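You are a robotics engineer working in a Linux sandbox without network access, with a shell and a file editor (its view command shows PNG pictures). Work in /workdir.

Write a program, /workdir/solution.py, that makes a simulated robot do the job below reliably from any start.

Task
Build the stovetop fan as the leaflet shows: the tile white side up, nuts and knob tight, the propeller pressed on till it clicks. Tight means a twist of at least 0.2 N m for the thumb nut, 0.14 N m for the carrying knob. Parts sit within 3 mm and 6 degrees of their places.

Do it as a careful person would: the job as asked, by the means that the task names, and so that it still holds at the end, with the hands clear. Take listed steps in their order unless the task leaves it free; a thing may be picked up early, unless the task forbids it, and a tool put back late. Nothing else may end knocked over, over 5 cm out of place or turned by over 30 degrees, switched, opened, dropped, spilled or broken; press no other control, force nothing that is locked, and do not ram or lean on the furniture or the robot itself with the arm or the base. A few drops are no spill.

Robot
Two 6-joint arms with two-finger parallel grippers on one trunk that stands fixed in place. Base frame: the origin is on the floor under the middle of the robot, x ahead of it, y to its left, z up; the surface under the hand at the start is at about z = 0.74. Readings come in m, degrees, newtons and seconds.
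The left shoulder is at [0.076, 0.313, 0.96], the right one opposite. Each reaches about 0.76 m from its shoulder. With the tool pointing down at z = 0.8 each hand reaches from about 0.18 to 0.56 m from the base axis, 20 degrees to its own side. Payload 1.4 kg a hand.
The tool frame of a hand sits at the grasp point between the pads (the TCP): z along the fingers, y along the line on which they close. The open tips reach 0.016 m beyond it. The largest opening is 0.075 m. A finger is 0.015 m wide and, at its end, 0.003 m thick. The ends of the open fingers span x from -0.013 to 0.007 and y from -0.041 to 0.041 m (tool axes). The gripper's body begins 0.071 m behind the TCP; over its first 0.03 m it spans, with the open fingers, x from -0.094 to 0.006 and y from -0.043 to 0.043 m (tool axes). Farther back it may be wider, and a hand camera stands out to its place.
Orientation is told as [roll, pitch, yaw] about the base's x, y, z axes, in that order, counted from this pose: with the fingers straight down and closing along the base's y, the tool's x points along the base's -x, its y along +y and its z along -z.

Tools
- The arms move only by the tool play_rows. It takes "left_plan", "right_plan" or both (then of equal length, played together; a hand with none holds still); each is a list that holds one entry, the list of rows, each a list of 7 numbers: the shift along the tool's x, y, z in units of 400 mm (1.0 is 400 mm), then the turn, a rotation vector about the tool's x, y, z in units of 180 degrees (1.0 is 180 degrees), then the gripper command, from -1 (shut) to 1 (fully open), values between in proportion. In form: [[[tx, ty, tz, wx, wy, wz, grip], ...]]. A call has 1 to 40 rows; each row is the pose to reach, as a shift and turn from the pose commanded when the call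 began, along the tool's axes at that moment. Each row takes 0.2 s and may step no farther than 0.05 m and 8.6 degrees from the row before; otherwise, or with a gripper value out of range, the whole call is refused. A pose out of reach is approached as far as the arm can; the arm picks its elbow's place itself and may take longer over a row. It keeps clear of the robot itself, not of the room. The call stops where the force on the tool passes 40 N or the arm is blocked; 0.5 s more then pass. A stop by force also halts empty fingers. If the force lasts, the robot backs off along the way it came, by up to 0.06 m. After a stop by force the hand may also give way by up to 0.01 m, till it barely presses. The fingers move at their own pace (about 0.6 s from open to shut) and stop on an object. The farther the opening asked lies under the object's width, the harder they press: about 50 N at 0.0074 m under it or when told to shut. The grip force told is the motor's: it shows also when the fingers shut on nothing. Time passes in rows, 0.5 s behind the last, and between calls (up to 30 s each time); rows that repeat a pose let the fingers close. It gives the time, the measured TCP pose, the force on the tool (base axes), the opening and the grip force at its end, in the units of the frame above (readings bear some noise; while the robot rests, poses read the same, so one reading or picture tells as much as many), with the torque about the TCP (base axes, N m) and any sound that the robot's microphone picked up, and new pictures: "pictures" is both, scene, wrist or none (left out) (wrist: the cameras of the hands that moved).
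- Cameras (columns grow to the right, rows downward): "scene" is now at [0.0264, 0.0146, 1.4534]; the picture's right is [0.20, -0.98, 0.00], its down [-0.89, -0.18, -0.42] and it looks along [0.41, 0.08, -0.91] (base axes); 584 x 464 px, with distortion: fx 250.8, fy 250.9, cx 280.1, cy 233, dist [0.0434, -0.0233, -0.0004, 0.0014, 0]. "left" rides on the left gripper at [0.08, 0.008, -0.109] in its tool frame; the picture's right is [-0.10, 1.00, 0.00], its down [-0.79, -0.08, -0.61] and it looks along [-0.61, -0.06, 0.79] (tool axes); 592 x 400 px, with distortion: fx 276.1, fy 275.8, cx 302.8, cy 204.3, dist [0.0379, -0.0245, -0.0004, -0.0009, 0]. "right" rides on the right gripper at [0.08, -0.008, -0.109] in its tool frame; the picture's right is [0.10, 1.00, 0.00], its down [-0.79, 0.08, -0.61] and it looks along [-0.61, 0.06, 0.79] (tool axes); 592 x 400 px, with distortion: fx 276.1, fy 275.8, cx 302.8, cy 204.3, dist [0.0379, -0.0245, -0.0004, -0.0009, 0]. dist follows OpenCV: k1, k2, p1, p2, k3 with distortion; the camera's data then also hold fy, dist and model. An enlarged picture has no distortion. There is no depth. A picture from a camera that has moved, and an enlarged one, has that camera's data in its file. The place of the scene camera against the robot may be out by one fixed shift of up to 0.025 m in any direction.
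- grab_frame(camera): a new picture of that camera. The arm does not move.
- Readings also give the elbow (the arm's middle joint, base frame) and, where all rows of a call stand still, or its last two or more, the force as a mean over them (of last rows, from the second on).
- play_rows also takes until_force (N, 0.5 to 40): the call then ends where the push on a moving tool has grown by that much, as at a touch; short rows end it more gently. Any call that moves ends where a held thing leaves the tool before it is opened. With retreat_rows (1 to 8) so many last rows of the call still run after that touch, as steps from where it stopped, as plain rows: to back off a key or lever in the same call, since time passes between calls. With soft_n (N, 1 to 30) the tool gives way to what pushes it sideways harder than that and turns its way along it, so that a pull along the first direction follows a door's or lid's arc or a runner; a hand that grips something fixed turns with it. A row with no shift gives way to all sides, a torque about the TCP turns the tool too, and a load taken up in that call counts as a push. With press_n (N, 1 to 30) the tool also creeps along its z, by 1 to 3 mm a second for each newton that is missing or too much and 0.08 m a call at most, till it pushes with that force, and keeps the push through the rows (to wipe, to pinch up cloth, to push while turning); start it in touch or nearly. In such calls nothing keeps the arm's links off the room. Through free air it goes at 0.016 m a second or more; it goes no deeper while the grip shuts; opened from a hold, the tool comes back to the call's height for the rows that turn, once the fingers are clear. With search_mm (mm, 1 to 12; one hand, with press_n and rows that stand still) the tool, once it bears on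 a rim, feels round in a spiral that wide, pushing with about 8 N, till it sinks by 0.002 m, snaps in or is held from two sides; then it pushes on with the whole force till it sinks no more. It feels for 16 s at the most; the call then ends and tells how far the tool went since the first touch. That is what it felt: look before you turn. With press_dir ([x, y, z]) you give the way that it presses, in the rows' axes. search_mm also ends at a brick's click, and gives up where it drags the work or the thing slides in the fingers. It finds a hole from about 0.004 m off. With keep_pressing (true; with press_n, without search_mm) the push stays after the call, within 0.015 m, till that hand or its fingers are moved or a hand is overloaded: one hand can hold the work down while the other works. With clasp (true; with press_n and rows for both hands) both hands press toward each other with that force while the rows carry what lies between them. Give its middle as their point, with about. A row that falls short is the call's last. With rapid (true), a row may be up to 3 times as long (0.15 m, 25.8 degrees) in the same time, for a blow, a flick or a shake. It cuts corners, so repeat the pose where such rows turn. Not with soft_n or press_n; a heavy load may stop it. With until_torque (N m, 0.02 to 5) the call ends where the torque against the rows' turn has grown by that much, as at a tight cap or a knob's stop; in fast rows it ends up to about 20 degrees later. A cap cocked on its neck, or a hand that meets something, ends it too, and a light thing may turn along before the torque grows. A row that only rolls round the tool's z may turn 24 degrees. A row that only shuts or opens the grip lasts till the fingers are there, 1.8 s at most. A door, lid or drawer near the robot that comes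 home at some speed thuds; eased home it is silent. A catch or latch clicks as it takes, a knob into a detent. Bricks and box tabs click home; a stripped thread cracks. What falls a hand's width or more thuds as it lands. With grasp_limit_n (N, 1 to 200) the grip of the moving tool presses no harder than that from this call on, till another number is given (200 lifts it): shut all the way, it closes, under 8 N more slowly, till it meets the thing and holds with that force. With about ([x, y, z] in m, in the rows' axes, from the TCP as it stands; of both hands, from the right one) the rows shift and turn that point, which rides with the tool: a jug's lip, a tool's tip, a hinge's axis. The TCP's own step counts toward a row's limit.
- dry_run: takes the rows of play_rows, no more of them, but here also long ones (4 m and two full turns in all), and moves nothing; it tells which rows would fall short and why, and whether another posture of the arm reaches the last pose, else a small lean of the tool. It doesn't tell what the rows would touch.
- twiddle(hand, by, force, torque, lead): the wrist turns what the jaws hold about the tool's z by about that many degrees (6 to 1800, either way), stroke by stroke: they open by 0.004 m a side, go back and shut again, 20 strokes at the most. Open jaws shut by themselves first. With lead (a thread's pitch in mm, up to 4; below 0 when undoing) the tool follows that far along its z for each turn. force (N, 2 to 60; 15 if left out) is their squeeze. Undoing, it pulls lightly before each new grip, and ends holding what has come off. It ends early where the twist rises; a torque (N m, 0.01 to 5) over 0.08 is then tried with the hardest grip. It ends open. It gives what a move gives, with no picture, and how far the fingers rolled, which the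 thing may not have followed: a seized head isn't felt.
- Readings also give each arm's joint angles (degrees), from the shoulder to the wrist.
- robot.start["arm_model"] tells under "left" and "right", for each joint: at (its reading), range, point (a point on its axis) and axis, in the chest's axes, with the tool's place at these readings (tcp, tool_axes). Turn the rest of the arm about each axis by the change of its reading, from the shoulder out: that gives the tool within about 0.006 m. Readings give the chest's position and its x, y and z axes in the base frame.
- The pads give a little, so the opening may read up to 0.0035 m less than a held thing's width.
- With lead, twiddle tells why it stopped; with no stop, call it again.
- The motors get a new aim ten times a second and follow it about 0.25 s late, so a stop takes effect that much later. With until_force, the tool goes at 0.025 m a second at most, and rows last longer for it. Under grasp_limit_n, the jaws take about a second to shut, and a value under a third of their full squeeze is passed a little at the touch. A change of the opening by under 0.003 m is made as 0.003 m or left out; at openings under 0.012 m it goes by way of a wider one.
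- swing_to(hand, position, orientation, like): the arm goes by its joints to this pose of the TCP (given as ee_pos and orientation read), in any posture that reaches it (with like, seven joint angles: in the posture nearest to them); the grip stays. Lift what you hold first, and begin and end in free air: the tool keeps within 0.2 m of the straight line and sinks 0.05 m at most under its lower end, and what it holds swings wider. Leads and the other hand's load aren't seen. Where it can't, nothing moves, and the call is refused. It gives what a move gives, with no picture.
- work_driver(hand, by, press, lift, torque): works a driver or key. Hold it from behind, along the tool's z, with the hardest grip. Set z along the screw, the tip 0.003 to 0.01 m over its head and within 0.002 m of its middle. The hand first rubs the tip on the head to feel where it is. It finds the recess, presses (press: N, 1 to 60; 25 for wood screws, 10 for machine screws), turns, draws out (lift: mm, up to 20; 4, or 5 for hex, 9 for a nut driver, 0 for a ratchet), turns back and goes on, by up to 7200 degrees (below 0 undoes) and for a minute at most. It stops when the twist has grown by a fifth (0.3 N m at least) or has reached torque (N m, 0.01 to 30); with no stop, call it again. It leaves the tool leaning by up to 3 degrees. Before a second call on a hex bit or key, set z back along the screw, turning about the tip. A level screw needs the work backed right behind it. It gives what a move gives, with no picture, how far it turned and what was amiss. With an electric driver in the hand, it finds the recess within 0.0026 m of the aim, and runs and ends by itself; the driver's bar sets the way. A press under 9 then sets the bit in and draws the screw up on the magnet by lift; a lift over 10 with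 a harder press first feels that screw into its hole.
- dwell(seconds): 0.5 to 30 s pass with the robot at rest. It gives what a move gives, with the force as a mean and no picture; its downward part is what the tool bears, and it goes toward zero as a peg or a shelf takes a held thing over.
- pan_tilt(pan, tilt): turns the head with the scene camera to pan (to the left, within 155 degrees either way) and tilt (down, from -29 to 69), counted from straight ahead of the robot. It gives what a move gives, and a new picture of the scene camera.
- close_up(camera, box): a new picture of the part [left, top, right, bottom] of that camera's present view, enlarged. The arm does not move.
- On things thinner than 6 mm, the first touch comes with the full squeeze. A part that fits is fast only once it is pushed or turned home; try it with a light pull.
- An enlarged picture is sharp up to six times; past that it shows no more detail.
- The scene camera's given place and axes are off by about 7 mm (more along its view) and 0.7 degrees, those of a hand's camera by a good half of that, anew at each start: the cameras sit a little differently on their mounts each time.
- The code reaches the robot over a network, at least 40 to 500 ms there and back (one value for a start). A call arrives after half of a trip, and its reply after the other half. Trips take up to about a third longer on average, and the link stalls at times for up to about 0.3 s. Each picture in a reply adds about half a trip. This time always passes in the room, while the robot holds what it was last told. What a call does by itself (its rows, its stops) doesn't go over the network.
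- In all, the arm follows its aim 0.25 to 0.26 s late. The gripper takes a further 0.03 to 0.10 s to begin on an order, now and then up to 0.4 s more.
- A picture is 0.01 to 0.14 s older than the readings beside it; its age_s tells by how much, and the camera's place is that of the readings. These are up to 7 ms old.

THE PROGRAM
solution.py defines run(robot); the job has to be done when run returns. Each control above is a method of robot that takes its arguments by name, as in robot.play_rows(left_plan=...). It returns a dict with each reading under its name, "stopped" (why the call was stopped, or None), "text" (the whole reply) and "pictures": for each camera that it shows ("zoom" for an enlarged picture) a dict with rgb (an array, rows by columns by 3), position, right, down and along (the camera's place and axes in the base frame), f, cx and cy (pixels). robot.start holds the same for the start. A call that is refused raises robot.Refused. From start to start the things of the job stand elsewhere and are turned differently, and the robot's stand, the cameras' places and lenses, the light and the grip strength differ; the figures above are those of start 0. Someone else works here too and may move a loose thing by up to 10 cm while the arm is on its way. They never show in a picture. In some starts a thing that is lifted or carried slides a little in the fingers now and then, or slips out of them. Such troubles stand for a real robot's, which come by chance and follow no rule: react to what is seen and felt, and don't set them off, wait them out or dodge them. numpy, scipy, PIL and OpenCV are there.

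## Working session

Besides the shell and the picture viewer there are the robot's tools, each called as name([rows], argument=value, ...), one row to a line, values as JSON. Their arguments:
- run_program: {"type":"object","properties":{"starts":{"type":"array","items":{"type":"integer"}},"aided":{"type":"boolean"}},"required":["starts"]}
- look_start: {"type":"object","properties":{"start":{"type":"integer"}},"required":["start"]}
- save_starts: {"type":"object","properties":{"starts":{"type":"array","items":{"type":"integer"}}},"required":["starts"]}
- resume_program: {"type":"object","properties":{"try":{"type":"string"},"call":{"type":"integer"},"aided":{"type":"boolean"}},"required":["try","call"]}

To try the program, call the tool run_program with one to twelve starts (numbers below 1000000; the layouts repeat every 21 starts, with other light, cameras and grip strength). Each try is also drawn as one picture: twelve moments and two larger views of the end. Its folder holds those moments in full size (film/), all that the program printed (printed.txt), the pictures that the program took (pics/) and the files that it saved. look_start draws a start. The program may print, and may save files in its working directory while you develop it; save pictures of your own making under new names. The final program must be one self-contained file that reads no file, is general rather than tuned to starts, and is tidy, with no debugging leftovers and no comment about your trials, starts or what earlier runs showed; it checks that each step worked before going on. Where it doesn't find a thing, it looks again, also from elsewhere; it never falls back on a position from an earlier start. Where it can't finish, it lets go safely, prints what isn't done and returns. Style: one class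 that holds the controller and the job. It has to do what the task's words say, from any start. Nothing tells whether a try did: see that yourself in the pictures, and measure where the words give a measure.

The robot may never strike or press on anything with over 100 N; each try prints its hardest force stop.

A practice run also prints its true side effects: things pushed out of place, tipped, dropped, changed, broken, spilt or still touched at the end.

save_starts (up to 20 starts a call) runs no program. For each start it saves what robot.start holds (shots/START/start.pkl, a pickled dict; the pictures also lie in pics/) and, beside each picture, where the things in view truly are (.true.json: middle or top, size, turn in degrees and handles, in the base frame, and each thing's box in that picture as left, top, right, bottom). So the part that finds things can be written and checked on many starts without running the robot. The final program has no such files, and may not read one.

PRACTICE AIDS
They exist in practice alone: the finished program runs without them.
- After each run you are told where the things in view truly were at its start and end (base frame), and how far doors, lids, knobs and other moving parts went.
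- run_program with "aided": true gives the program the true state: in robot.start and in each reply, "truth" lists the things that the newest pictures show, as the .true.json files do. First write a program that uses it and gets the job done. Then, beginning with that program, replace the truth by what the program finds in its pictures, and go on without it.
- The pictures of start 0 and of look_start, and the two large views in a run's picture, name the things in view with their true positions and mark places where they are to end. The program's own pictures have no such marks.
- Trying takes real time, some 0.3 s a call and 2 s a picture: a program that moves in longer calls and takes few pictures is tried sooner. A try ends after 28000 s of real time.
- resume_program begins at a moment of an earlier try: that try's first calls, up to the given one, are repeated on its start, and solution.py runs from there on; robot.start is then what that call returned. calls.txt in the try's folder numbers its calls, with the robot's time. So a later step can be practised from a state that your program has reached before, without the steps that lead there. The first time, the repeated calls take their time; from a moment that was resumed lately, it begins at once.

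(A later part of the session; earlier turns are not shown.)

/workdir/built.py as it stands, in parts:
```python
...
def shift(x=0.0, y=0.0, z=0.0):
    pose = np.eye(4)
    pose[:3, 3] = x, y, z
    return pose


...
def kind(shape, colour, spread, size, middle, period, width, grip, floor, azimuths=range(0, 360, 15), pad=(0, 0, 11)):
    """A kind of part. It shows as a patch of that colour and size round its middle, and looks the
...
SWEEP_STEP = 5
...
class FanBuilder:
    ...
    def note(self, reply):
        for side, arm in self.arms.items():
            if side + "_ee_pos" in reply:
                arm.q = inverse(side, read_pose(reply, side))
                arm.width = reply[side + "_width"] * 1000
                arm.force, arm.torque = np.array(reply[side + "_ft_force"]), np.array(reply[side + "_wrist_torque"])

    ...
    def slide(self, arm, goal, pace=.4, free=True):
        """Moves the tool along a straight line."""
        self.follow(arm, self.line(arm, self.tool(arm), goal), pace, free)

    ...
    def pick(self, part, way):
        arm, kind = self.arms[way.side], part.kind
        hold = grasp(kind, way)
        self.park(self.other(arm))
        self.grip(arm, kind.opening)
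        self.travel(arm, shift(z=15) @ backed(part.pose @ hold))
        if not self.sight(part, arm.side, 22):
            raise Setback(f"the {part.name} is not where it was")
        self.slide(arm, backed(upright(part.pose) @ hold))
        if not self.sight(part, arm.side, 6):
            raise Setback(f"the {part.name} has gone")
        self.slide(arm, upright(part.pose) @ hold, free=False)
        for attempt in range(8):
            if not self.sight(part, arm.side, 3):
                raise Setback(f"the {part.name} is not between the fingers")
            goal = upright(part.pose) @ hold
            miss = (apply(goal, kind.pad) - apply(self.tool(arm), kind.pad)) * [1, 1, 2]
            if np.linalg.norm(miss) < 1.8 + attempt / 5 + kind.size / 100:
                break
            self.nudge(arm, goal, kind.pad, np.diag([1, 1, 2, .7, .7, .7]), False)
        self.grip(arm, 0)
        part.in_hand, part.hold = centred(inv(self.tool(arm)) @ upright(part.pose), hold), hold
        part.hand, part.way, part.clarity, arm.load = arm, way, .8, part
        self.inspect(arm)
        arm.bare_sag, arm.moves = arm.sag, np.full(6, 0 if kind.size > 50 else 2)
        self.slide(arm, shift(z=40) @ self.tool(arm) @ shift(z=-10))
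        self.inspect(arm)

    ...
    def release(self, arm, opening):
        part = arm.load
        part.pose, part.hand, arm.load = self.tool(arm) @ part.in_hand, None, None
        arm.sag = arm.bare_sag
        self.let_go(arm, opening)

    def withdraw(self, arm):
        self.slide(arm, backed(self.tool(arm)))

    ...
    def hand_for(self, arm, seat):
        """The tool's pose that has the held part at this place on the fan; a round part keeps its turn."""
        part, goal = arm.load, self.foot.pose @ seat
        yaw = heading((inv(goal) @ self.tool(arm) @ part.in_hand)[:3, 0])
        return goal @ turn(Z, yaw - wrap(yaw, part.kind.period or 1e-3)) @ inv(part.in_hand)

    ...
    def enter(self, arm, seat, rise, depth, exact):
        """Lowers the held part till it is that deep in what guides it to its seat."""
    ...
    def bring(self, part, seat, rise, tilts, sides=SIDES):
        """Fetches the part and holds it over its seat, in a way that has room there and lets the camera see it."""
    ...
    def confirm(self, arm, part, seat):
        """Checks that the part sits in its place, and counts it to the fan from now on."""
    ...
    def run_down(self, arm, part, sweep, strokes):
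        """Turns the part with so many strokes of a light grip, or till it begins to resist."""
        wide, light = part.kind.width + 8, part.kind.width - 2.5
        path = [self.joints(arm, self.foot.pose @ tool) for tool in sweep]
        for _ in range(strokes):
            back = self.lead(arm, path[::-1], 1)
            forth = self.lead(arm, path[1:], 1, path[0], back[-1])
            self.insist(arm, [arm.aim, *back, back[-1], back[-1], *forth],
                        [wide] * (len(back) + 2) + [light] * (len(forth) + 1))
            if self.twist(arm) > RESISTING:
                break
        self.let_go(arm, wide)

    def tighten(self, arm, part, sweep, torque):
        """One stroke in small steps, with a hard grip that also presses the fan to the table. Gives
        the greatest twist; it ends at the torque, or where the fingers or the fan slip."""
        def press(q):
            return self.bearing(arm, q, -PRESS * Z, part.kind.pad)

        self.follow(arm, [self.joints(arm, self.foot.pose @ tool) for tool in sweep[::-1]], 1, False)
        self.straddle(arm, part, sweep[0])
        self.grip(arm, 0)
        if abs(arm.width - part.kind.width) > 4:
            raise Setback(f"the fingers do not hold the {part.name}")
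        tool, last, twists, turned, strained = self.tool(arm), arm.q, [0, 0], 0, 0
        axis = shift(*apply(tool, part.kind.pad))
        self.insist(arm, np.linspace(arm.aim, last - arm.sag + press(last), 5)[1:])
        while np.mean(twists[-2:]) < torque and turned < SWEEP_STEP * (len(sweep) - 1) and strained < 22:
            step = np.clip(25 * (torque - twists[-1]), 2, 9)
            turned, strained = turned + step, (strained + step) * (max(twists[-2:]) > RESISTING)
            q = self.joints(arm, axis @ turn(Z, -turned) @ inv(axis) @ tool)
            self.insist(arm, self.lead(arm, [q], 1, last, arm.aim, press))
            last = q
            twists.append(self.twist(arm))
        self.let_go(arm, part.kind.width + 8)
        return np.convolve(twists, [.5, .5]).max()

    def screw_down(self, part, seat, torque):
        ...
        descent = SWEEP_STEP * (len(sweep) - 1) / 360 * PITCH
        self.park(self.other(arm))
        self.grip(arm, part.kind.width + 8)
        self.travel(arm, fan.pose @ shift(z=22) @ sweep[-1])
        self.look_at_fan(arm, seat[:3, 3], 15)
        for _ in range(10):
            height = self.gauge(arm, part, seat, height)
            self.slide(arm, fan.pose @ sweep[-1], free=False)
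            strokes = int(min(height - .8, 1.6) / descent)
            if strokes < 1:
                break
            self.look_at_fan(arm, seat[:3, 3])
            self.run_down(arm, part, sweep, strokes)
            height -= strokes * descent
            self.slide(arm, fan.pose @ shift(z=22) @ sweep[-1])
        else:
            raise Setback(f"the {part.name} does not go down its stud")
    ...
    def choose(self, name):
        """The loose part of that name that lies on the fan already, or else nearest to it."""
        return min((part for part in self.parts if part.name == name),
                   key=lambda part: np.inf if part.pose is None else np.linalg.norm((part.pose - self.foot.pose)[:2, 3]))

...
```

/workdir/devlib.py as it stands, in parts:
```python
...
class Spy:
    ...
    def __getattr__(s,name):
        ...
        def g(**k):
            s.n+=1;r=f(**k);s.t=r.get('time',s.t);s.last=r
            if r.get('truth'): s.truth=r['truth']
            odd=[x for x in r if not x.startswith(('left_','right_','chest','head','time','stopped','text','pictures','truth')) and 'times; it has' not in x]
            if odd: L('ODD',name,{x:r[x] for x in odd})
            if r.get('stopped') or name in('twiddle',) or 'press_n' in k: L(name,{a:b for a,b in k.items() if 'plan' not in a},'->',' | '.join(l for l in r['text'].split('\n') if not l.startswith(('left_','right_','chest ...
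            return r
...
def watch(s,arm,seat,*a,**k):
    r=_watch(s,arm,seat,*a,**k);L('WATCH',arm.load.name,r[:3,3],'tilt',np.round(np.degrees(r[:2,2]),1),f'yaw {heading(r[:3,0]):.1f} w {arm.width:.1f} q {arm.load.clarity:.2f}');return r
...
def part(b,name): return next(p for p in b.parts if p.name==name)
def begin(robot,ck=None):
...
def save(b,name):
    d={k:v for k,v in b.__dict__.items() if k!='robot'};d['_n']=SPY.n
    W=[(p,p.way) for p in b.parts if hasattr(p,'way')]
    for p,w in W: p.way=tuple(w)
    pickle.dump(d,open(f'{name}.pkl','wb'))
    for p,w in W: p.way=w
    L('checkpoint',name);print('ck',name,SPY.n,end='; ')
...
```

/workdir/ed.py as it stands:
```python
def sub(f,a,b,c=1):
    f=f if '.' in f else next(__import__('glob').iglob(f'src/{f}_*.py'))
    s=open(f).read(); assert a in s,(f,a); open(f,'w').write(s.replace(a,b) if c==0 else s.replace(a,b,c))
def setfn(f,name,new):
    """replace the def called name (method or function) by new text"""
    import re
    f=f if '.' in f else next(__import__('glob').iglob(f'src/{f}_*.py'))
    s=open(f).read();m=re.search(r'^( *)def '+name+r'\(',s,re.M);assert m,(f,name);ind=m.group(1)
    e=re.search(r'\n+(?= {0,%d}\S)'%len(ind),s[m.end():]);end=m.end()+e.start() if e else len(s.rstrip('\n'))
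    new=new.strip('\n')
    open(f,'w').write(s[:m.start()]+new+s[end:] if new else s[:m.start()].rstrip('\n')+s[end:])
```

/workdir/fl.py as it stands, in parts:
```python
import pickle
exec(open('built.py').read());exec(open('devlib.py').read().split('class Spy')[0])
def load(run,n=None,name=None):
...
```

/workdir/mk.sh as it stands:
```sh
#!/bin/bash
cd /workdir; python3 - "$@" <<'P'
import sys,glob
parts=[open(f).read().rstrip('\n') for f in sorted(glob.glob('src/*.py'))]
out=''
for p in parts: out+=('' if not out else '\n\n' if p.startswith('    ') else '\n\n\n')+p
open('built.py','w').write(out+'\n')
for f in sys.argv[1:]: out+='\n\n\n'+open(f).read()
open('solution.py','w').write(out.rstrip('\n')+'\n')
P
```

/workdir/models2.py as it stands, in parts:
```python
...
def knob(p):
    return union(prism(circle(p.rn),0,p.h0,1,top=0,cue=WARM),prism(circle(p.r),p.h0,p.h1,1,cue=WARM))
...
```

```bash
cd /workdir; ./lg 046 260
```

```text
[762 1282s] ODD play_rows {"right joints allow a turn about the tool's z of": [170.0, -70.0]}
[763 1288s] ODD play_rows {"right joints allow a turn about the tool's z of": [120.0, -130.0]}
[766 1294s] ODD play_rows {"right joints allow a turn about the tool's z of": [50.0, -190.0]}
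[768 1294s] MEASURE nut [-0.59  1.45  0.5   1.88 -0.16 -2.39]
[768 1294s] checkpoint nut1
[768 1294s] PICK nut ('right', 20, 0) [ 493.71 -290.13]
[769 1298s] ODD play_rows {"right joints allow a turn about the tool's z of": [50.0, -190.0]}
[770 1304s] ODD play_rows {"right joints allow a turn about the tool's z of": [120.0, -120.0]}
[772 1306s] ODD play_rows {"right joints allow a turn about the tool's z of": [120.0, -120.0]}
[774 1309s] ODD play_rows {"right joints allow a turn about the tool's z of": [120.0, -120.0]}
[776 1311s] ODD play_rows {"right joints allow a turn about the tool's z of": [120.0, -120.0]}
[778 1314s] ODD play_rows {"right joints allow a turn about the tool's z of": [120.0, -120.0]}
[780 1316s] ODD play_rows {"right joints allow a turn about the tool's z of": [120.0, -120.0]}
[782 1318s] ODD play_rows {"right joints allow a turn about the tool's z of": [120.0, -120.0]}
[784 1320s] ODD play_rows {"right joints allow a turn about the tool's z of": [120.0, -120.0]}
[786 1323s] ODD play_rows {"right joints allow a turn about the tool's z of": [120.0, -120.0]}
[788 1329s] ODD play_rows {"right joints allow a turn about the tool's z of": [70.0, -160.0]}
[790 1329s] WATCH nut [-1.75  4.4  38.55] tilt [ 0.6 -1.2] yaw 10.6 w 26.0 q 0.69
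[791 1333s] ODD play_rows {"right joints allow a turn about the tool's z of": [70.0, -160.0]}
[793 1333s] WATCH nut [ 0.04 -0.64  4.56] tilt [0.6 1.2] yaw 10.6 w 26.0 q 0.72
[794 1336s] ODD play_rows {"right joints allow a turn about the tool's z of": [70.0, -170.0]}
[796 1336s] WATCH nut [0.45 1.37 3.95] tilt [-0.2  1. ] yaw 7.3 w 26.0 q 0.76
[797 1339s] ODD play_rows {"right joints allow a turn about the tool's z of": [70.0, -170.0]}
[799 1339s] WATCH nut [0.46 1.18 3.92] tilt [-0.1  1.1] yaw 7.3 w 26.0 q 0.77
[800 1342s] ODD play_rows {"right joints allow a turn about the tool's z of": [70.0, -170.0]}
[802 1342s] WATCH nut [-0.27  1.13 -3.7 ] tilt [1.  1.8] yaw 7.5 w 26.0 q 0.78
[804 1342s] WATCH nut [0.25 1.47 1.71] tilt [0.8 1.6] yaw 7.5 w 26.0 q 0.78
[805 1346s] ODD play_rows {"right joints allow a turn about the tool's z of": [70.0, -170.0]}
[806 1347s] ODD play_rows {"right joints allow a turn about the tool's z of": [70.0, -170.0]}
[807 1350s] ODD play_rows {"right joints allow a turn about the tool's z of": [70.0, -10.0]}
[807 1350s] checkpoint nut2on
[808 1356s] ODD play_rows {"right joints allow a turn about the tool's z of": [120.0, -130.0]}
[809 1358s] ODD play_rows {"left joints allow a turn about the tool's z of": [120.0, -130.0]}
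[810 1364s] ODD play_rows {"left joints allow a turn about the tool's z of": [90.0, -140.0]}
[814 1364s] GAUGE nut 5.40 expected 6.00 fan [297.86  68.79] -20.0
[815 1369s] ODD play_rows {"left joints allow a turn about the tool's z of": [90.0, -150.0]}
[818 1380s] ODD play_rows {"left joints allow a turn about the tool's z of": [100.0, -140.0]}
[819 1381s] ODD play_rows {"left joints allow a turn about the tool's z of": [90.0, -150.0]}
[820 1390s] ODD play_rows {"left joints allow a turn about the tool's z of": [100.0, -140.0]}
[821 1392s] ODD play_rows {"left joints allow a turn about the tool's z of": [90.0, -150.0]}
[822 1401s] ODD play_rows {"left joints allow a turn about the tool's z of": [100.0, -140.0]}
[823 1402s] ODD play_rows {"left joints allow a turn about the tool's z of": [90.0, -150.0]}
[824 1412s] ODD play_rows {"left joints allow a turn about the tool's z of": [100.0, -140.0]}
[825 1413s] ODD play_rows {"left joints allow a turn about the tool's z of": [90.0, -150.0]}
[826 1423s] ODD play_rows {"left joints allow a turn about the tool's z of": [100.0, -140.0]}
[827 1424s] ODD play_rows {"left joints allow a turn about the tool's z of": [90.0, -150.0]}
[828 1433s] ODD play_rows {"left joints allow a turn about the tool's z of": [100.0, -140.0]}
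[829 1435s] ODD play_rows {"left joints allow a turn about the tool's z of": [90.0, -150.0]}
[830 1436s] ODD play_rows {"left joints allow a turn about the tool's z of": [90.0, -140.0]}
[831 1437s] ODD play_rows {"left joints allow a turn about the tool's z of": [90.0, -140.0]}
[831 1437s] RUN_DOWN left 19 (6,) None T [0.03 0.05 0.05 0.04 0.06 0.03] fan [297.65  68.75] -20.2 hand [ 3.    0.81  3.23 -0.81]
[832 1439s] ODD play_rows {"left joints allow a turn about the tool's z of": [90.0, -150.0]}
[834 1439s] GAUGE nut 4.26 expected 3.90 fan [298.15  67.93] -20.3
[835 1442s] ODD play_rows {"left joints allow a turn about the tool's z of": [90.0, -150.0]}
[838 1453s] ODD play_rows {"left joints allow a turn about the tool's z of": [100.0, -140.0]}
[839 1454s] ODD play_rows {"left joints allow a turn about the tool's z of": [90.0, -150.0]}
[840 1463s] ODD play_rows {"left joints allow a turn about the tool's z of": [100.0, -140.0]}
[841 1464s] ODD play_rows {"left joints allow a turn about the tool's z of": [90.0, -150.0]}
[842 1474s] ODD play_rows {"left joints allow a turn about the tool's z of": [100.0, -140.0]}
[843 1475s] ODD play_rows {"left joints allow a turn about the tool's z of": [90.0, -150.0]}
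[844 1485s] ODD play_rows {"left joints allow a turn about the tool's z of": [100.0, -140.0]}
[845 1486s] ODD play_rows {"left joints allow a turn about the tool's z of": [90.0, -150.0]}
[846 1496s] ODD play_rows {"left joints allow a turn about the tool's z of": [100.0, -140.0]}
[847 1497s] ODD play_rows {"left joints allow a turn about the tool's z of": [90.0, -150.0]}
[848 1506s] ODD play_rows {"left joints allow a turn about the tool's z of": [100.0, -140.0]}
[849 1508s] ODD play_rows {"left joints allow a turn about the tool's z of": [90.0, -150.0]}
[850 1509s] ODD play_rows {"left joints allow a turn about the tool's z of": [90.0, -140.0]}
[851 1510s] ODD play_rows {"left joints allow a turn about the tool's z of": [90.0, -140.0]}
[851 1510s] RUN_DOWN left 19 (6,) None T [0.06 0.06 0.03 0.05 0.05 0.06] fan [297.85  67.82] -20.3 hand [ 2.71  1.58  3.33 -0.76]
[852 1512s] ODD play_rows {"left joints allow a turn about the tool's z of": [90.0, -150.0]}
[854 1512s] GAUGE nut 2.38 expected 2.76 fan [298.51  67.71] -20.3
[855 1515s] ODD play_rows {"left joints allow a turn about the tool's z of": [90.0, -150.0]}
[858 1526s] ODD play_rows {"left joints allow a turn about the tool's z of": [100.0, -140.0]}
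[859 1527s] ODD play_rows {"left joints allow a turn about the tool's z of": [90.0, -150.0]}
[860 1536s] ODD play_rows {"left joints allow a turn about the tool's z of": [100.0, -140.0]}
[861 1538s] ODD play_rows {"left joints allow a turn about the tool's z of": [90.0, -150.0]}
[862 1547s] ODD play_rows {"left joints allow a turn about the tool's z of": [100.0, -140.0]}
[863 1548s] ODD play_rows {"left joints allow a turn about the tool's z of": [90.0, -150.0]}
[864 1558s] ODD play_rows {"left joints allow a turn about the tool's z of": [100.0, -140.0]}
[865 1559s] ODD play_rows {"left joints allow a turn about the tool's z of": [90.0, -150.0]}
[866 1569s] ODD play_rows {"left joints allow a turn about the tool's z of": [100.0, -140.0]}
[867 1570s] ODD play_rows {"left joints allow a turn about the tool's z of": [90.0, -150.0]}
[868 1580s] ODD play_rows {"left joints allow a turn about the tool's z of": [100.0, -140.0]}
[869 1581s] ODD play_rows {"left joints allow a turn about the tool's z of": [90.0, -150.0]}
[870 1583s] ODD play_rows {"left joints allow a turn about the tool's z of": [90.0, -140.0]}
[871 1584s] ODD play_rows {"left joints allow a turn about the tool's z of": [90.0, -140.0]}
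[871 1584s] RUN_DOWN left 19 (6,) None T [0.06 0.06 0.05 0.09 0.08 0.04] fan [298.67  68.49] -20.4 hand [ 3.37  1.11  2.62 -0.84]
[872 1586s] ODD play_rows {"left joints allow a turn about the tool's z of": [90.0, -150.0]}
[874 1586s] GAUGE nut 0.83 expected 0.88 fan [298.82  67.85] -20.4
[875 1589s] ODD play_rows {"left joints allow a turn about the tool's z of": [90.0, -150.0]}
[876 1594s] ODD play_rows {"left joints allow a turn about the tool's z of": [180.0, -60.0]}
[879 1597s] ODD play_rows {"left joints allow a turn about the tool's z of": [180.0, -60.0]}
[882 1600s] ODD play_rows {"left joints allow a turn about the tool's z of": [180.0, -60.0]}
[885 1602s] ODD play_rows {"left joints allow a turn about the tool's z of": [180.0, -60.0]}
[886 1603s] ODD play_rows {"left joints allow a turn about the tool's z of": [180.0, -60.0]}
[887 1605s] ODD play_rows {"left joints allow a turn about the tool's z of": [170.0, -70.0]}
[888 1606s] ODD play_rows {"left joints allow a turn about the tool's z of": [160.0, -80.0]}
[889 1607s] ODD play_rows {"left joints allow a turn about the tool's z of": [150.0, -90.0]}
[890 1608s] ODD play_rows {"left joints allow a turn about the tool's z of": [140.0, -90.0]}
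[891 1610s] ODD play_rows {"left joints allow a turn about the tool's z of": [130.0, -100.0]}
[892 1611s] ODD play_rows {"left joints allow a turn about the tool's z of": [130.0, -110.0]}
[893 1612s] ODD play_rows {"left joints allow a turn about the tool's z of": [120.0, -120.0]}
[894 1613s] ODD play_rows {"left joints allow a turn about the tool's z of": [110.0, -130.0]}
[895 1614s] ODD play_rows {"left joints allow a turn about the tool's z of": [100.0, -140.0]}
[896 1616s] ODD play_rows {"left joints allow a turn about the tool's z of": [90.0, -150.0]}
[897 1617s] ODD play_rows {"left joints allow a turn about the tool's z of": [80.0, -160.0]}
[898 1618s] ODD play_rows {"left joints allow a turn about the tool's z of": [80.0, -160.0]}
[899 1620s] ODD play_rows {"left joints allow a turn about the tool's z of": [80.0, -160.0]}
[899 1620s] TIGHTEN left 19 (0.43,) 0.08035467402337416 T [0.08 0.08 0.07 0.07 0.04 0.07 0.05 0.09 0.06 0.06 0.1 ] fan [299.79  68.03] -20.1 hand [-0.6   1.67  0.86  9.69]
[902 1626s] ODD play_rows {"left joints allow a turn about the tool's z of": [180.0, -60.0]}
[905 1629s] ODD play_rows {"left joints allow a turn about the tool's z of": [180.0, -60.0]}
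[908 1631s] ODD play_rows {"left joints allow a turn about the tool's z of": [180.0, -60.0]}
[909 1633s] ODD play_rows {"left joints allow a turn about the tool's z of": [180.0, -60.0]}
[910 1634s] ODD play_rows {"left joints allow a turn about the tool's z of": [170.0, -70.0]}
[911 1635s] ODD play_rows {"left joints allow a turn about the tool's z of": [160.0, -70.0]}
[912 1636s] ODD play_rows {"left joints allow a turn about the tool's z of": [150.0, -80.0]}
[913 1638s] ODD play_rows {"left joints allow a turn about the tool's z of": [150.0, -90.0]}
[914 1639s] ODD play_rows {"left joints allow a turn about the tool's z of": [140.0, -100.0]}
[915 1640s] ODD play_rows {"left joints allow a turn about the tool's z of": [130.0, -110.0]}
[916 1641s] ODD play_rows {"left joints allow a turn about the tool's z of": [120.0, -120.0]}
[917 1642s] ODD play_rows {"left joints allow a turn about the tool's z of": [110.0, -130.0]}
[918 1644s] ODD play_rows {"left joints allow a turn about the tool's z of": [100.0, -140.0]}
[919 1645s] ODD play_rows {"left joints allow a turn about the tool's z of": [90.0, -150.0]}
[920 1646s] ODD play_rows {"left joints allow a turn about the tool's z of": [80.0, -160.0]}
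[921 1648s] ODD play_rows {"left joints allow a turn about the tool's z of": [80.0, -150.0]}
[922 1649s] ODD play_rows {"left joints allow a turn about the tool's z of": [80.0, -150.0]}
[922 1649s] TIGHTEN left 19 (0.43,) 0.07843688114114558 T [0.06 0.03 0.05 0.05 0.08 0.08 0.07 0.06 0.05 0.07 0.06] fan [296.61  67.52] -20.4 hand [-0.81  2.61 -1.32  8.76]
[925 1656s] ODD play_rows {"left joints allow a turn about the tool's z of": [180.0, -60.0]}
[928 1658s] ODD play_rows {"left joints allow a turn about the tool's z of": [180.0, -60.0]}
[931 1660s] ODD play_rows {"left joints allow a turn about the tool's z of": [180.0, -60.0]}
[932 1662s] ODD play_rows {"left joints allow a turn about the tool's z of": [180.0, -60.0]}
[933 1663s] ODD play_rows {"left joints allow a turn about the tool's z of": [170.0, -70.0]}
[934 1664s] ODD play_rows {"left joints allow a turn about the tool's z of": [160.0, -80.0]}
[935 1666s] ODD play_rows {"left joints allow a turn about the tool's z of": [150.0, -80.0]}
[936 1667s] ODD play_rows {"left joints allow a turn about the tool's z of": [150.0, -90.0]}
[937 1668s] ODD play_rows {"left joints allow a turn about the tool's z of": [140.0, -100.0]}
[938 1670s] ODD play_rows {"left joints allow a turn about the tool's z of": [130.0, -110.0]}
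[939 1671s] ODD play_rows {"left joints allow a turn about the tool's z of": [120.0, -120.0]}
[940 1672s] ODD play_rows {"left joints allow a turn about the tool's z of": [110.0, -130.0]}
[941 1673s] ODD play_rows {"left joints allow a turn about the tool's z of": [100.0, -140.0]}
[942 1674s] ODD play_rows {"left joints allow a turn about the tool's z of": [90.0, -150.0]}
[943 1676s] ODD play_rows {"left joints allow a turn about the tool's z of": [80.0, -160.0]}
[944 1677s] ODD play_rows {"left joints allow a turn about the tool's z of": [80.0, -150.0]}
[945 1679s] ODD play_rows {"left joints allow a turn about the tool's z of": [80.0, -150.0]}
[945 1679s] TIGHTEN left 19 (0.43,) 0.08509272845958536 T [0.05 0.08 0.09 0.06 0.06 0.08 0.06 0.04 0.08 0.04 0.08] fan [295.04  67.23] -20.8 hand [-1.38  2.19  0.91  8.  ]
[948 1685s] ODD play_rows {"left joints allow a turn about the tool's z of": [180.0, -60.0]}
[951 1688s] ODD play_rows {"left joints allow a turn about the tool's z of": [180.0, -60.0]}
[954 1690s] ODD play_rows {"left joints allow a turn about the tool's z of": [180.0, -60.0]}
[955 1692s] ODD play_rows {"left joints allow a turn about the tool's z of": [180.0, -60.0]}
[956 1693s] ODD play_rows {"left joints allow a turn about the tool's z of": [170.0, -70.0]}
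[957 1694s] ODD play_rows {"left joints allow a turn about the tool's z of": [160.0, -80.0]}
[958 1696s] ODD play_rows {"left joints allow a turn about the tool's z of": [150.0, -80.0]}
[959 1697s] ODD play_rows {"left joints allow a turn about the tool's z of": [140.0, -90.0]}
[960 1698s] ODD play_rows {"left joints allow a turn about the tool's z of": [140.0, -100.0]}
[961 1699s] ODD play_rows {"left joints allow a turn about the tool's z of": [130.0, -110.0]}
[962 1700s] ODD play_rows {"left joints allow a turn about the tool's z of": [120.0, -120.0]}
[963 1702s] ODD play_rows {"left joints allow a turn about the tool's z of": [110.0, -130.0]}
[964 1703s] ODD play_rows {"left joints allow a turn about the tool's z of": [100.0, -140.0]}
[965 1704s] ODD play_rows {"left joints allow a turn about the tool's z of": [90.0, -150.0]}
[966 1705s] ODD play_rows {"left joints allow a turn about the tool's z of": [80.0, -160.0]}
[967 1707s] ODD play_rows {"left joints allow a turn about the tool's z of": [80.0, -150.0]}
< truncated lines 163-203 >
...}
[1022 1773s] TIGHTEN left 19 (0.43,) 0.4356095015172411 T [0.08 0.05 0.02 0.06 0.1  0.07 0.14 0.25 0.31 0.34 0.38 0.41 0.46] fan [292.27  66.74] -21.9 hand [-0.02  0.47  0.63 -8.72]
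[1023 1775s] ODD play_rows {"left joints allow a turn about the tool's z of": [100.0, -140.0]}
[1023 1775s] checkpoint nut2tight
[1026 1783s] ODD play_rows {"left joints allow a turn about the tool's z of": [40.0, -210.0]}
[1028 1783s] MEASURE nut [-0.32  0.9   0.43 -1.7  -0.08  0.39]
[1028 1783s] checkpoint nut2
[1028 1783s] PICK knob ('right', 30, 45) [663.73 -40.44]
[1029 1794s] ODD play_rows {"left joints allow a turn about the tool's z of": [120.0, -130.0]}
[1030 1795s] ODD play_rows {"right joints allow a turn about the tool's z of": [120.0, -130.0]}
[1031 1802s] ODD play_rows {"right joints allow a turn about the tool's z of": [110.0, -120.0]}
[1033 1805s] ODD play_rows {"right joints allow a turn about the tool's z of": [110.0, -120.0]}
[1035 1808s] ODD play_rows {"right joints allow a turn about the tool's z of": [110.0, -120.0]}
[1037 1810s] ODD play_rows {"right joints allow a turn about the tool's z of": [110.0, -120.0]}
[1039 1813s] ODD play_rows {"right joints allow a turn about the tool's z of": [110.0, -120.0]}
[1041 1815s] ODD play_rows {"right joints allow a turn about the tool's z of": [110.0, -120.0]}
[1043 1817s] ODD play_rows {"right joints allow a turn about the tool's z of": [110.0, -120.0]}
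[1045 1819s] ODD play_rows {"right joints allow a turn about the tool's z of": [110.0, -120.0]}
[1047 1822s] ODD play_rows {"right joints allow a turn about the tool's z of": [110.0, -120.0]}
[1049 1825s] ODD play_rows {"right joints allow a turn about the tool's z of": [110.0, -120.0]}
[1051 1830s] ODD play_rows {"right joints allow a turn about the tool's z of": [110.0, -130.0]}
[1053 1832s] ODD play_rows {"right joints allow a turn about the tool's z of": [110.0, -120.0]}
[1054 1835s] ODD play_rows {"right joints allow a turn about the tool's z of": [110.0, -120.0]}
[1055 1836s] ODD play_rows {"right joints allow a turn about the tool's z of": [110.0, -120.0]}
[1056 1838s] ODD play_rows {"right joints allow a turn about the tool's z of": [110.0, -120.0]}
[1057 1840s] ODD play_rows {"right joints allow a turn about the tool's z of": [110.0, -130.0]}
[1058 1840s] PICK knob ('right', 30, 10) [ 545.67 -117.68]
[1059 1842s] ODD play_rows {"right joints allow a turn about the tool's z of": [110.0, -130.0]}
[1060 1847s] ODD play_rows {"right joints allow a turn about the tool's z of": [110.0, -130.0]}
[1062 1850s] ODD play_rows {"right joints allow a turn about the tool's z of": [110.0, -130.0]}
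[1064 1852s] ODD play_rows {"right joints allow a turn about the tool's z of": [110.0, -130.0]}
[1066 1855s] ODD play_rows {"right joints allow a turn about the tool's z of": [110.0, -130.0]}
[1068 1857s] ODD play_rows {"right joints allow a turn about the tool's z of": [110.0, -130.0]}
[1070 1859s] ODD play_rows {"right joints allow a turn about the tool's z of": [110.0, -130.0]}
[1072 1861s] ODD play_rows {"right joints allow a turn about the tool's z of": [110.0, -130.0]}
[1074 1864s] ODD play_rows {"right joints allow a turn about the tool's z of": [110.0, -130.0]}
[1076 1866s] ODD play_rows {"right joints allow a turn about the tool's z of": [110.0, -130.0]}
[1078 1869s] ODD play_rows {"right joints allow a turn about the tool's z of": [110.0, -130.0]}
[1080 1876s] ODD play_rows {"right joints allow a turn about the tool's z of": [120.0, -120.0]}
[1082 1876s] WATCH knob [-10.14  -0.85  21.13] tilt [-1.2 -0.1] yaw 58.8 w 28.1 q 0.68
[1083 1880s] ODD play_rows {"right joints allow a turn about the tool's z of": [120.0, -120.0]}
[1085 1880s] WATCH knob [-0.68 -0.31  8.27] tilt [-0.4 -0.2] yaw 58.8 w 28.1 q 0.68
[1086 1883s] ODD play_rows {"right joints allow a turn about the tool's z of": [130.0, -110.0]}
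[1088 1883s] WATCH knob [0.58 0.63 6.36] tilt [-0.2 -0.4] yaw 65.0 w 28.1 q 0.69
[1089 1886s] ODD play_rows {"right joints allow a turn about the tool's z of": [130.0, -110.0]}
[1091 1886s] WATCH knob [0.14 0.3  3.67] tilt [-0.1 -0.1] yaw 64.6 w 28.1 q 0.72
[1092 1889s] ODD play_rows {"right joints allow a turn about the tool's z of": [130.0, -110.0]}
[1094 1889s] WATCH knob [-0.86  1.22 -3.02] tilt [ 0.1 -0.5] yaw 64.1 w 28.1 q 0.72
[1096 1889s] WATCH knob [-0.83  1.08  0.31] tilt [ 0.1 -0.4] yaw 64.2 w 28.1 q 0.71
[1097 1893s] ODD play_rows {"right joints allow a turn about the tool's z of": [130.0, -110.0]}
[1098 1894s] ODD play_rows {"right joints allow a turn about the tool's z of": [130.0, -110.0]}
[1099 1897s] ODD play_rows {"right joints allow a turn about the tool's z of": [130.0, -110.0]}
[1099 1897s] checkpoint knobon
[1100 1904s] ODD play_rows {"right joints allow a turn about the tool's z of": [110.0, -130.0]}
[1101 1905s] ODD play_rows {"left joints allow a turn about the tool's z of": [120.0, -130.0]}
[1102 1913s] ODD play_rows {"left joints allow a turn about the tool's z of": [20.0, -220.0]}
[1106 1913s] GAUGE knob 6.60 expected 6.00 fan [296.88  65.87] -22.1
[1107 1918s] ODD play_rows {"left joints allow a turn about the tool's z of": [20.0, -220.0]}
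[1110 1929s] ODD play_rows {"left joints allow a turn about the tool's z of": [80.0, -160.0]}
[1111 1932s] ODD play_rows {"left joints allow a turn about the tool's z of": [10.0, -220.0]}
[1112 1942s] ODD play_rows {"left joints allow a turn about the tool's z of": [90.0, -150.0]}
[1113 1946s] ODD play_rows {"left joints allow a turn about the tool's z of": [10.0, -220.0]}
[1114 1955s] ODD play_rows {"left joints allow a turn about the tool's z of": [90.0, -150.0]}
[1115 1959s] ODD play_rows {"left joints allow a turn about the tool's z of": [10.0, -220.0]}
[1116 1969s] ODD play_rows {"left joints allow a turn about the tool's z of": [90.0, -150.0]}
[1117 1972s] ODD play_rows {"left joints allow a turn about the tool's z of": [10.0, -220.0]}
[1118 1974s] ODD play_rows {"left joints allow a turn about the tool's z of": [20.0, -220.0]}
[1119 1975s] ODD play_rows {"left joints allow a turn about the tool's z of": [20.0, -220.0]}
[1119 1975s] RUN_DOWN left 25 (4,) None T [0.04 0.06 0.07 0.07] fan [296.78  65.87] -22.0 hand [-2.88 -0.87 -0.35 -0.41]
[1120 1977s] ODD play_rows {"left joints allow a turn about the tool's z of": [20.0, -220.0]}
[1122 1977s] GAUGE knob 5.28 expected 5.27 fan [297.01  65.5 ] -22.1
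[1123 1980s] ODD play_rows {"left joints allow a turn about the tool's z of": [20.0, -220.0]}
[1126 1991s] ODD play_rows {"left joints allow a turn about the tool's z of": [80.0, -160.0]}
[1127 1994s] ODD play_rows {"left joints allow a turn about the tool's z of": [10.0, -220.0]}
[1128 2004s] ODD play_rows {"left joints allow a turn about the tool's z of": [90.0, -150.0]}
[1129 2007s] ODD play_rows {"left joints allow a turn about the tool's z of": [10.0, -230.0]}
[1130 2017s] ODD play_rows {"left joints allow a turn about the tool's z of": [90.0, -150.0]}
[1131 2020s] ODD play_rows {"left joints allow a turn about the tool's z of": [10.0, -220.0]}
[1132 2030s] ODD play_rows {"left joints allow a turn about the tool's z of": [90.0, -150.0]}
[1133 2034s] ODD play_rows {"left joints allow a turn about the tool's z of": [10.0, -220.0]}
[1134 2035s] ODD play_rows {"left joints allow a turn about the tool's z of": [20.0, -220.0]}
[1135 2036s] ODD play_rows {"left joints allow a turn about the tool's z of": [20.0, -220.0]}
[1135 2036s] RUN_DOWN left 25 (4,) None T [0.07 0.03 0.03 0.09] fan [296.63  65.83] -22.1 hand [-4.23 -0.99  1.18 -1.08]
[1136 2038s] ODD play_rows {"left joints allow a turn about the tool's z of": [20.0, -220.0]}
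[1138 2038s] GAUGE knob 3.88 expected 3.95 fan [297.07  65.19] -22.2
[1139 2041s] ODD play_rows {"left joints allow a turn about the tool's z of": [20.0, -220.0]}
[1142 2052s] ODD play_rows {"left joints allow a turn about the tool's z of": [90.0, -150.0]}
[1143 2056s] ODD play_rows {"left joints allow a turn about the tool's z of": [10.0, -230.0]}
[1144 2065s] ODD play_rows {"left joints allow a turn about the tool's z of": [90.0, -150.0]}
[1145 2069s] ODD play_rows {"left joints allow a turn about the tool's z of": [10.0, -220.0]}
[1146 2078s] ODD play_rows {"left joints allow a turn about the tool's z of": [90.0, -150.0]}
[1147 2082s] ODD play_rows {"left joints allow a turn about the tool's z of": [10.0, -230.0]}
[1148 2092s] ODD play_rows {"left joints allow a turn about the tool's z of": [90.0, -150.0]}
[1149 2096s] ODD play_rows {"left joints allow a turn about the tool's z of": [10.0, -230.0]}
[1150 2097s] ODD play_rows {"left joints allow a turn about the tool's z of": [20.0, -220.0]}
[1151 2098s] ODD play_rows {"left joints allow a turn about the tool's z of": [20.0, -220.0]}
[1151 2098s] RUN_DOWN left 25 (4,) None T [0.04 0.03 0.01 0.04] fan [296.86  65.96] -22.1 hand [-1.88 -1.16  1.55 -0.63]
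[1152 2100s] ODD play_rows {"left joints allow a turn about the tool's z of": [20.0, -220.0]}
[1154 2100s] GAUGE knob 2.58 expected 2.54 fan [297.11  65.65] -22.1
[1155 2104s] ODD play_rows {"left joints allow a turn about the tool's z of": [20.0, -220.0]}
[1158 2114s] ODD play_rows {"left joints allow a turn about the tool's z of": [90.0, -150.0]}
[1159 2118s] ODD play_rows {"left joints allow a turn about the tool's z of": [20.0, -220.0]}
[1160 2128s] ODD play_rows {"left joints allow a turn about the tool's z of": [90.0, -150.0]}
[1161 2131s] ODD play_rows {"left joints allow a turn about the tool's z of": [20.0, -220.0]}
[1162 2141s] ODD play_rows {"left joints allow a turn about the tool's z of": [90.0, -150.0]}
[1163 2144s] ODD play_rows {"left joints allow a turn about the tool's z of": [10.0, -220.0]}
[1164 2154s] ODD play_rows {"left joints allow a turn about the tool's z of": [90.0, -150.0]}
[1165 2157s] ODD play_rows {"left joints allow a turn about the tool's z of": [10.0, -220.0]}
[1166 2159s] ODD play_rows {"left joints allow a turn about the tool's z of": [20.0, -220.0]}
[1167 2160s] ODD play_rows {"left joints allow a turn about the tool's z of": [20.0, -220.0]}
[1167 2160s] RUN_DOWN left 25 (4,) None T [0.05 0.01 0.06 0.02] fan [295.95  65.2 ] -22.3 hand [-1.63 -1.18  1.47 -0.76]
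[1168 2162s] ODD play_rows {"left joints allow a turn about the tool's z of": [20.0, -220.0]}
[1170 2162s] GAUGE knob 1.24 expected 1.25 fan [296.42  65.46] -22.3
[1171 2166s] ODD play_rows {"left joints allow a turn about the tool's z of": [20.0, -220.0]}
[1174 2176s] ODD play_rows {"left joints allow a turn about the tool's z of": [80.0, -160.0]}
[1175 2180s] ODD play_rows {"left joints allow a turn about the tool's z of": [10.0, -230.0]}
[1176 2181s] ODD play_rows {"left joints allow a turn about the tool's z of": [20.0, -220.0]}
[1177 2183s] ODD play_rows {"left joints allow a turn about the tool's z of": [20.0, -220.0]}
[1177 2183s] RUN_DOWN left 25 (1,) None T [0.04] fan [296.2   65.35] -22.3 hand [-2.69 -0.95  2.02 -0.62]
[1178 2184s] ODD play_rows {"left joints allow a turn about the tool's z of": [20.0, -220.0]}
[1180 2184s] GAUGE knob 1.02 expected 0.91 fan [296.74  65.01] -22.3
[1181 2188s] ODD play_rows {"left joints allow a turn about the tool's z of": [20.0, -220.0]}
[1182 2194s] ODD play_rows {"left joints allow a turn about the tool's z of": [140.0, -100.0]}
[1185 2197s] ODD play_rows {"left joints allow a turn about the tool's z of": [140.0, -100.0]}
[1188 2199s] ODD play_rows {"left joints allow a turn about the tool's z of": [140.0, -100.0]}
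[1189 2201s] ODD play_rows {"left joints allow a turn about the tool's z of": [140.0, -100.0]}
[1190 2202s] ODD play_rows {"left joints allow a turn about the tool's z of": [130.0, -110.0]}
[1191 2203s] ODD play_rows {"left joints allow a turn about the tool's z of": [120.0, -120.0]}
[1192 2204s] ODD play_rows {"left joints allow a turn about the tool's z of": [120.0, -130.0]}
[1193 2206s] ODD play_rows {"left joints allow a turn about the tool's z of": [110.0, -130.0]}
[1194 2207s] ODD play_rows {"left joints allow a turn about the tool's z of": [100.0, -140.0]}
[1195 2208s] ODD play_rows {"left joints allow a turn about the tool's z of": [90.0, -150.0]}
[1196 2209s] ODD play_rows {"left joints allow a turn about the tool's z of": [80.0, -160.0]}
[1197 2210s] ODD play_rows {"left joints allow a turn about the tool's z of": [70.0, -170.0]}
[1198 2212s] ODD play_rows {"left joints allow a turn about the tool's z of": [70.0, -170.0]}
[1199 2213s] ODD play_rows {"left joints allow a turn about the tool's z of": [60.0, -180.0]}
[1200 2214s] ODD play_rows {"left joints allow a turn about the tool's z of": [50.0, -190.0]}
[1201 2215s] ODD play_rows {"left joints allow a turn about the tool's z of": [40.0, -200.0]}
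[1202 2216s] ODD play_rows {"left joints allow a turn about the tool's z of": [40.0, -200.0]}
[1203 2217s] ODD play_rows {"left joints allow a turn about the tool's z of": [30.0, -210.0]}
[1204 2218s] ODD play_rows {"left joints allow a turn about the tool's z of": [30.0, -210.0]}
[1205 2219s] ODD play_rows {"left joints allow a turn about the tool's z of": [20.0, -220.0]}
[1206 2220s] ODD play_rows {"left joints allow a turn about the tool's z of": [20.0, -220.0]}
[1207 2221s] ODD play_rows {"left joints allow a turn about the tool's z of": [10.0, -230.0]}
[1208 2223s] ODD play_rows {"left joints allow a turn about the tool's z of": [20.0, -220.0]}
[1209 2224s] ODD play_rows {"left joints allow a turn about the tool's z of": [20.0, -220.0]}
[1209 2224s] TIGHTEN left 25 (0.34,) 0.2500906512907218 T [ 0.    0.05  0.05 -0.01  0.03  0.02  0.06  0.06  0.01  0.04  0.14  0.11  0.06  0.12  0.12  0.23  0.23  0.27] fan [295.81  64.78] -21.8 hand [ 1.12 -1.5   1.31 -0.66]
[1212 2232s] ODD play_rows {"left joints allow a turn about the tool's z of": [140.0, -100.0]}
[1215 2234s] ODD play_rows {"left joints allow a turn about the tool's z of": [140.0, -100.0]}
[1216 2236s] ODD play_rows {"left joints allow a turn about the tool's z of": [140.0, -100.0]}
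[1217 2237s] ODD play_rows {"left joints allow a turn about the tool's z of": [130.0, -110.0]}
[1218 2238s] ODD play_rows {"left joints allow a turn about the tool's z of": [130.0, -110.0]}
[1219 2239s] ODD play_rows {"left joints allow a turn about the tool's z of": [130.0, -120.0]}
[1220 2240s] ODD play_rows {"left joints allow a turn about the tool's z of": [120.0, -120.0]}
[1221 2241s] ODD play_rows {"left joints allow a turn about the tool's z of": [130.0, -110.0]}
[1222 2242s] ODD play_rows {"left joints allow a turn about the tool's z of": [130.0, -110.0]}
[1222 2242s] TIGHTEN left 25 (0.34,) 0.44010396333005714 T [0.21 0.23 0.38 0.5 ] fan [295.73  64.59] -22.0 hand [  -2.81   -1.96    1.11 -104.29]
[1223 2245s] ODD play_rows {"left joints allow a turn about the tool's z of": [130.0, -110.0]}
[1223 2245s] checkpoint knobtight
[1226 2251s] ODD play_rows {"left joints allow a turn about the tool's z of": [40.0, -200.0]}
[1228 2251s] MEASURE knob [-0.54 -0.46  0.88 -2.04 -0.66 -0.36]
[1228 2251s] checkpoint knob
```

View /workdir/runs/046_start1/film.png

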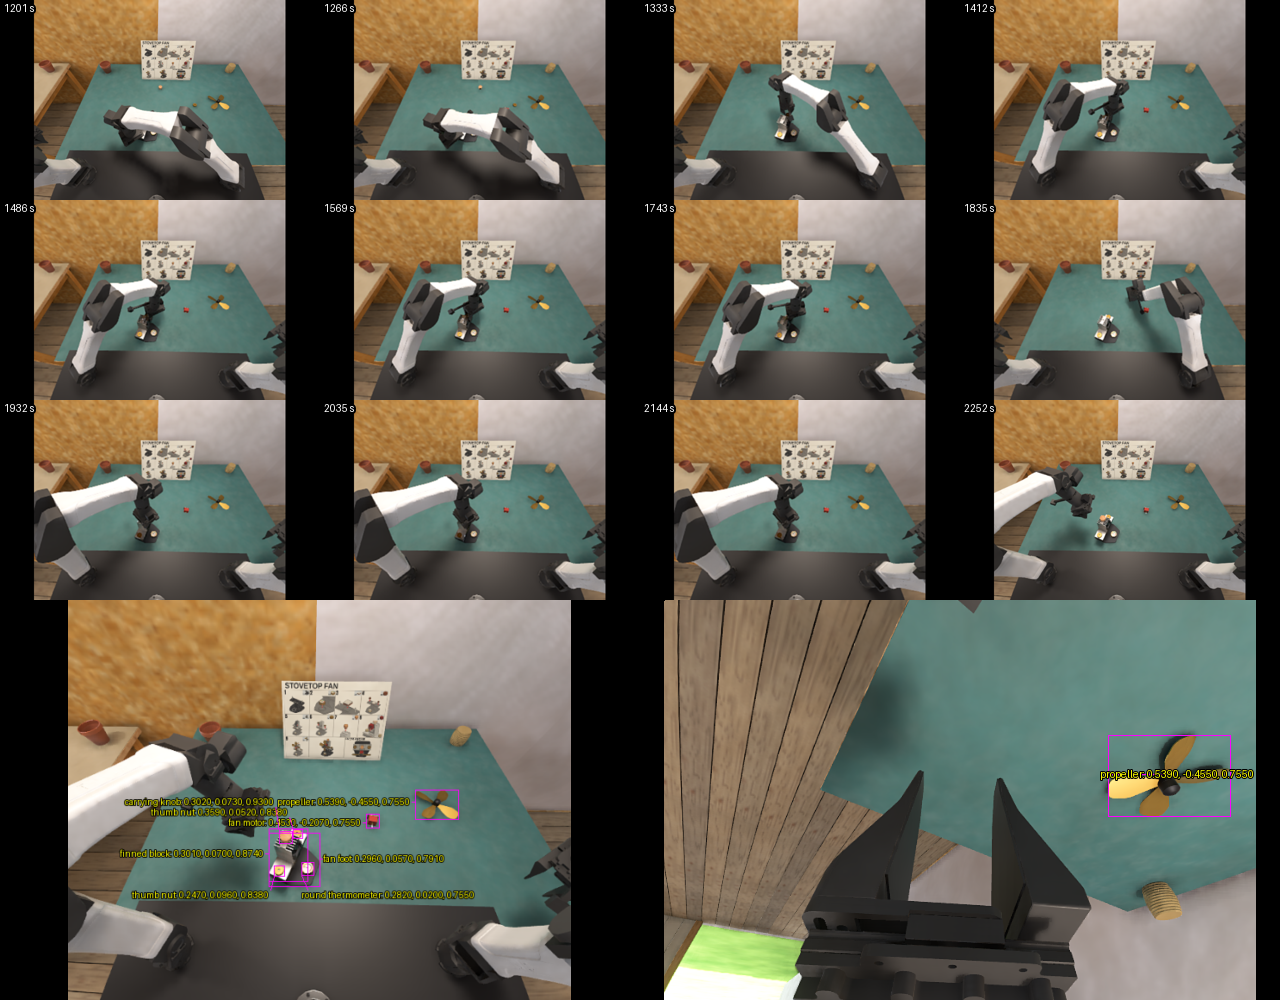

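```bash
cd /workdir && cat > t.py <<'P'
from ed import *
sub('devlib.py',"and 'times; it has' not in x]","and 'times; it has' not in x and 'joints allow' not in x]")
sub('m',"part.hand, part.way, part.clarity, arm.load = arm, way, .8, part","part.hand, part.way, part.width, part.clarity, arm.load = arm, way, arm.width, .8, part")
sub('o',"part.kind.width + 8, part.kind.width - 2.5","part.kind.width + 8, part.width - 2")
sub('o',"""        while np.mean(twists[-2:]) < torque and turned < SWEEP_STEP * (len(sweep) - 1) and strained < 22:
            step = np.clip(25 * (torque - twists[-1]), 2, 9)
""","""        while turned < SWEEP_STEP * (len(sweep) - 1) and strained < 22:
            if np.mean(twists[-2:]) > torque or twists[-1] > torque + .06:
                break
            step = np.clip(25 * (torque - twists[-1]), 1.5, 9)
""")
sub('o',"return np.convolve(twists, [.5, .5]).max()","return max(np.convolve(twists, [.5, .5]).max(), max(twists) - .06)")
sub('o',"min(height - .8, 1.6)","min(height - 1, 2)")
P
python3 t.py
cat > dev_c.py <<'P'
@guarded
def run(robot):
    b=begin(robot,'046_start1/knob.pkl');b.note(robot.start)
    r=b.rear;f=b.front
    m=b.choose('motor');seat=shift(0,-26.9,123.5)
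    a=b.bring(m,seat,27.5,(35,40,45))
    save(b,'motorover')
    b.enter(a,seat,27.5,5,.35)
    save(b,'motorin')
    for _ in range(4):
        if b.watch(a,seat)[2,3]<1: break
        b.slide(a,shift(z=-2)@b.hand_for(a,seat),.15,False)
    b.release(a,40);b.withdraw(a)
    b.confirm(a,m,seat)
    save(b,'motor')
P
./mk.sh devlib.py dev_c.py
```

```text
(no output)
```

resume_program(try="046_start1", call=1228)

```text
start 1: the program ran to its end; ended at 2504 s after 244 calls; force stops 0; side effects: fan motor is still touched; picture: runs/047_start1/film.png
truly, at the start (base frame, m): fan foot middle [0.314, -0.025, 0.791], turned -60.0 degrees; round thermometer middle [0.57, -0.135, 0.747], turned -151.0 degrees; thermo tile middle [0.479, 0.093, 0.745], turned -38.0 degrees; finned block middle [0.587, 0.217, 0.79], turned -105.0 degrees; fan motor middle [0.453, -0.207, 0.755], turned -101.0 degrees; insulating spacer middle [0.545, 0.029, 0.745], turned 3.0 degrees; insulating spacer middle [0.477, 0.157, 0.745], turned 69.0 degrees; thumb nut middle [0.508, -0.279, 0.747], turned -176.0 degrees; thumb nut middle [0.381, -0.318, 0.747], turned 40.0 degrees; carrying knob middle [0.672, -0.027, 0.754], turned -23.0 degrees; propeller middle [0.539, -0.455, 0.755], turned 47.0 degrees
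truly, at the end (base frame, m): fan foot middle [0.296, 0.059, 0.791], turned -23.0 degrees; round thermometer middle [0.281, 0.022, 0.755], turned -118.0 degrees; thermo tile middle [0.303, 0.076, 0.819], turned -22.0 degrees; finned block middle [0.302, 0.072, 0.874], turned -23.0 degrees; fan motor middle [0.285, 0.03, 0.906], turned -23.0 degrees; thumb nut middle [0.359, 0.052, 0.838], turned 165.0 degrees; thumb nut middle [0.248, 0.099, 0.838], turned 138.0 degrees; carrying knob middle [0.303, 0.075, 0.93], turned 21.0 degrees; propeller middle [0.539, -0.455, 0.755], turned 47.0 degrees
ck motorover 1247; EXC Setback('the motor does not go in')
```

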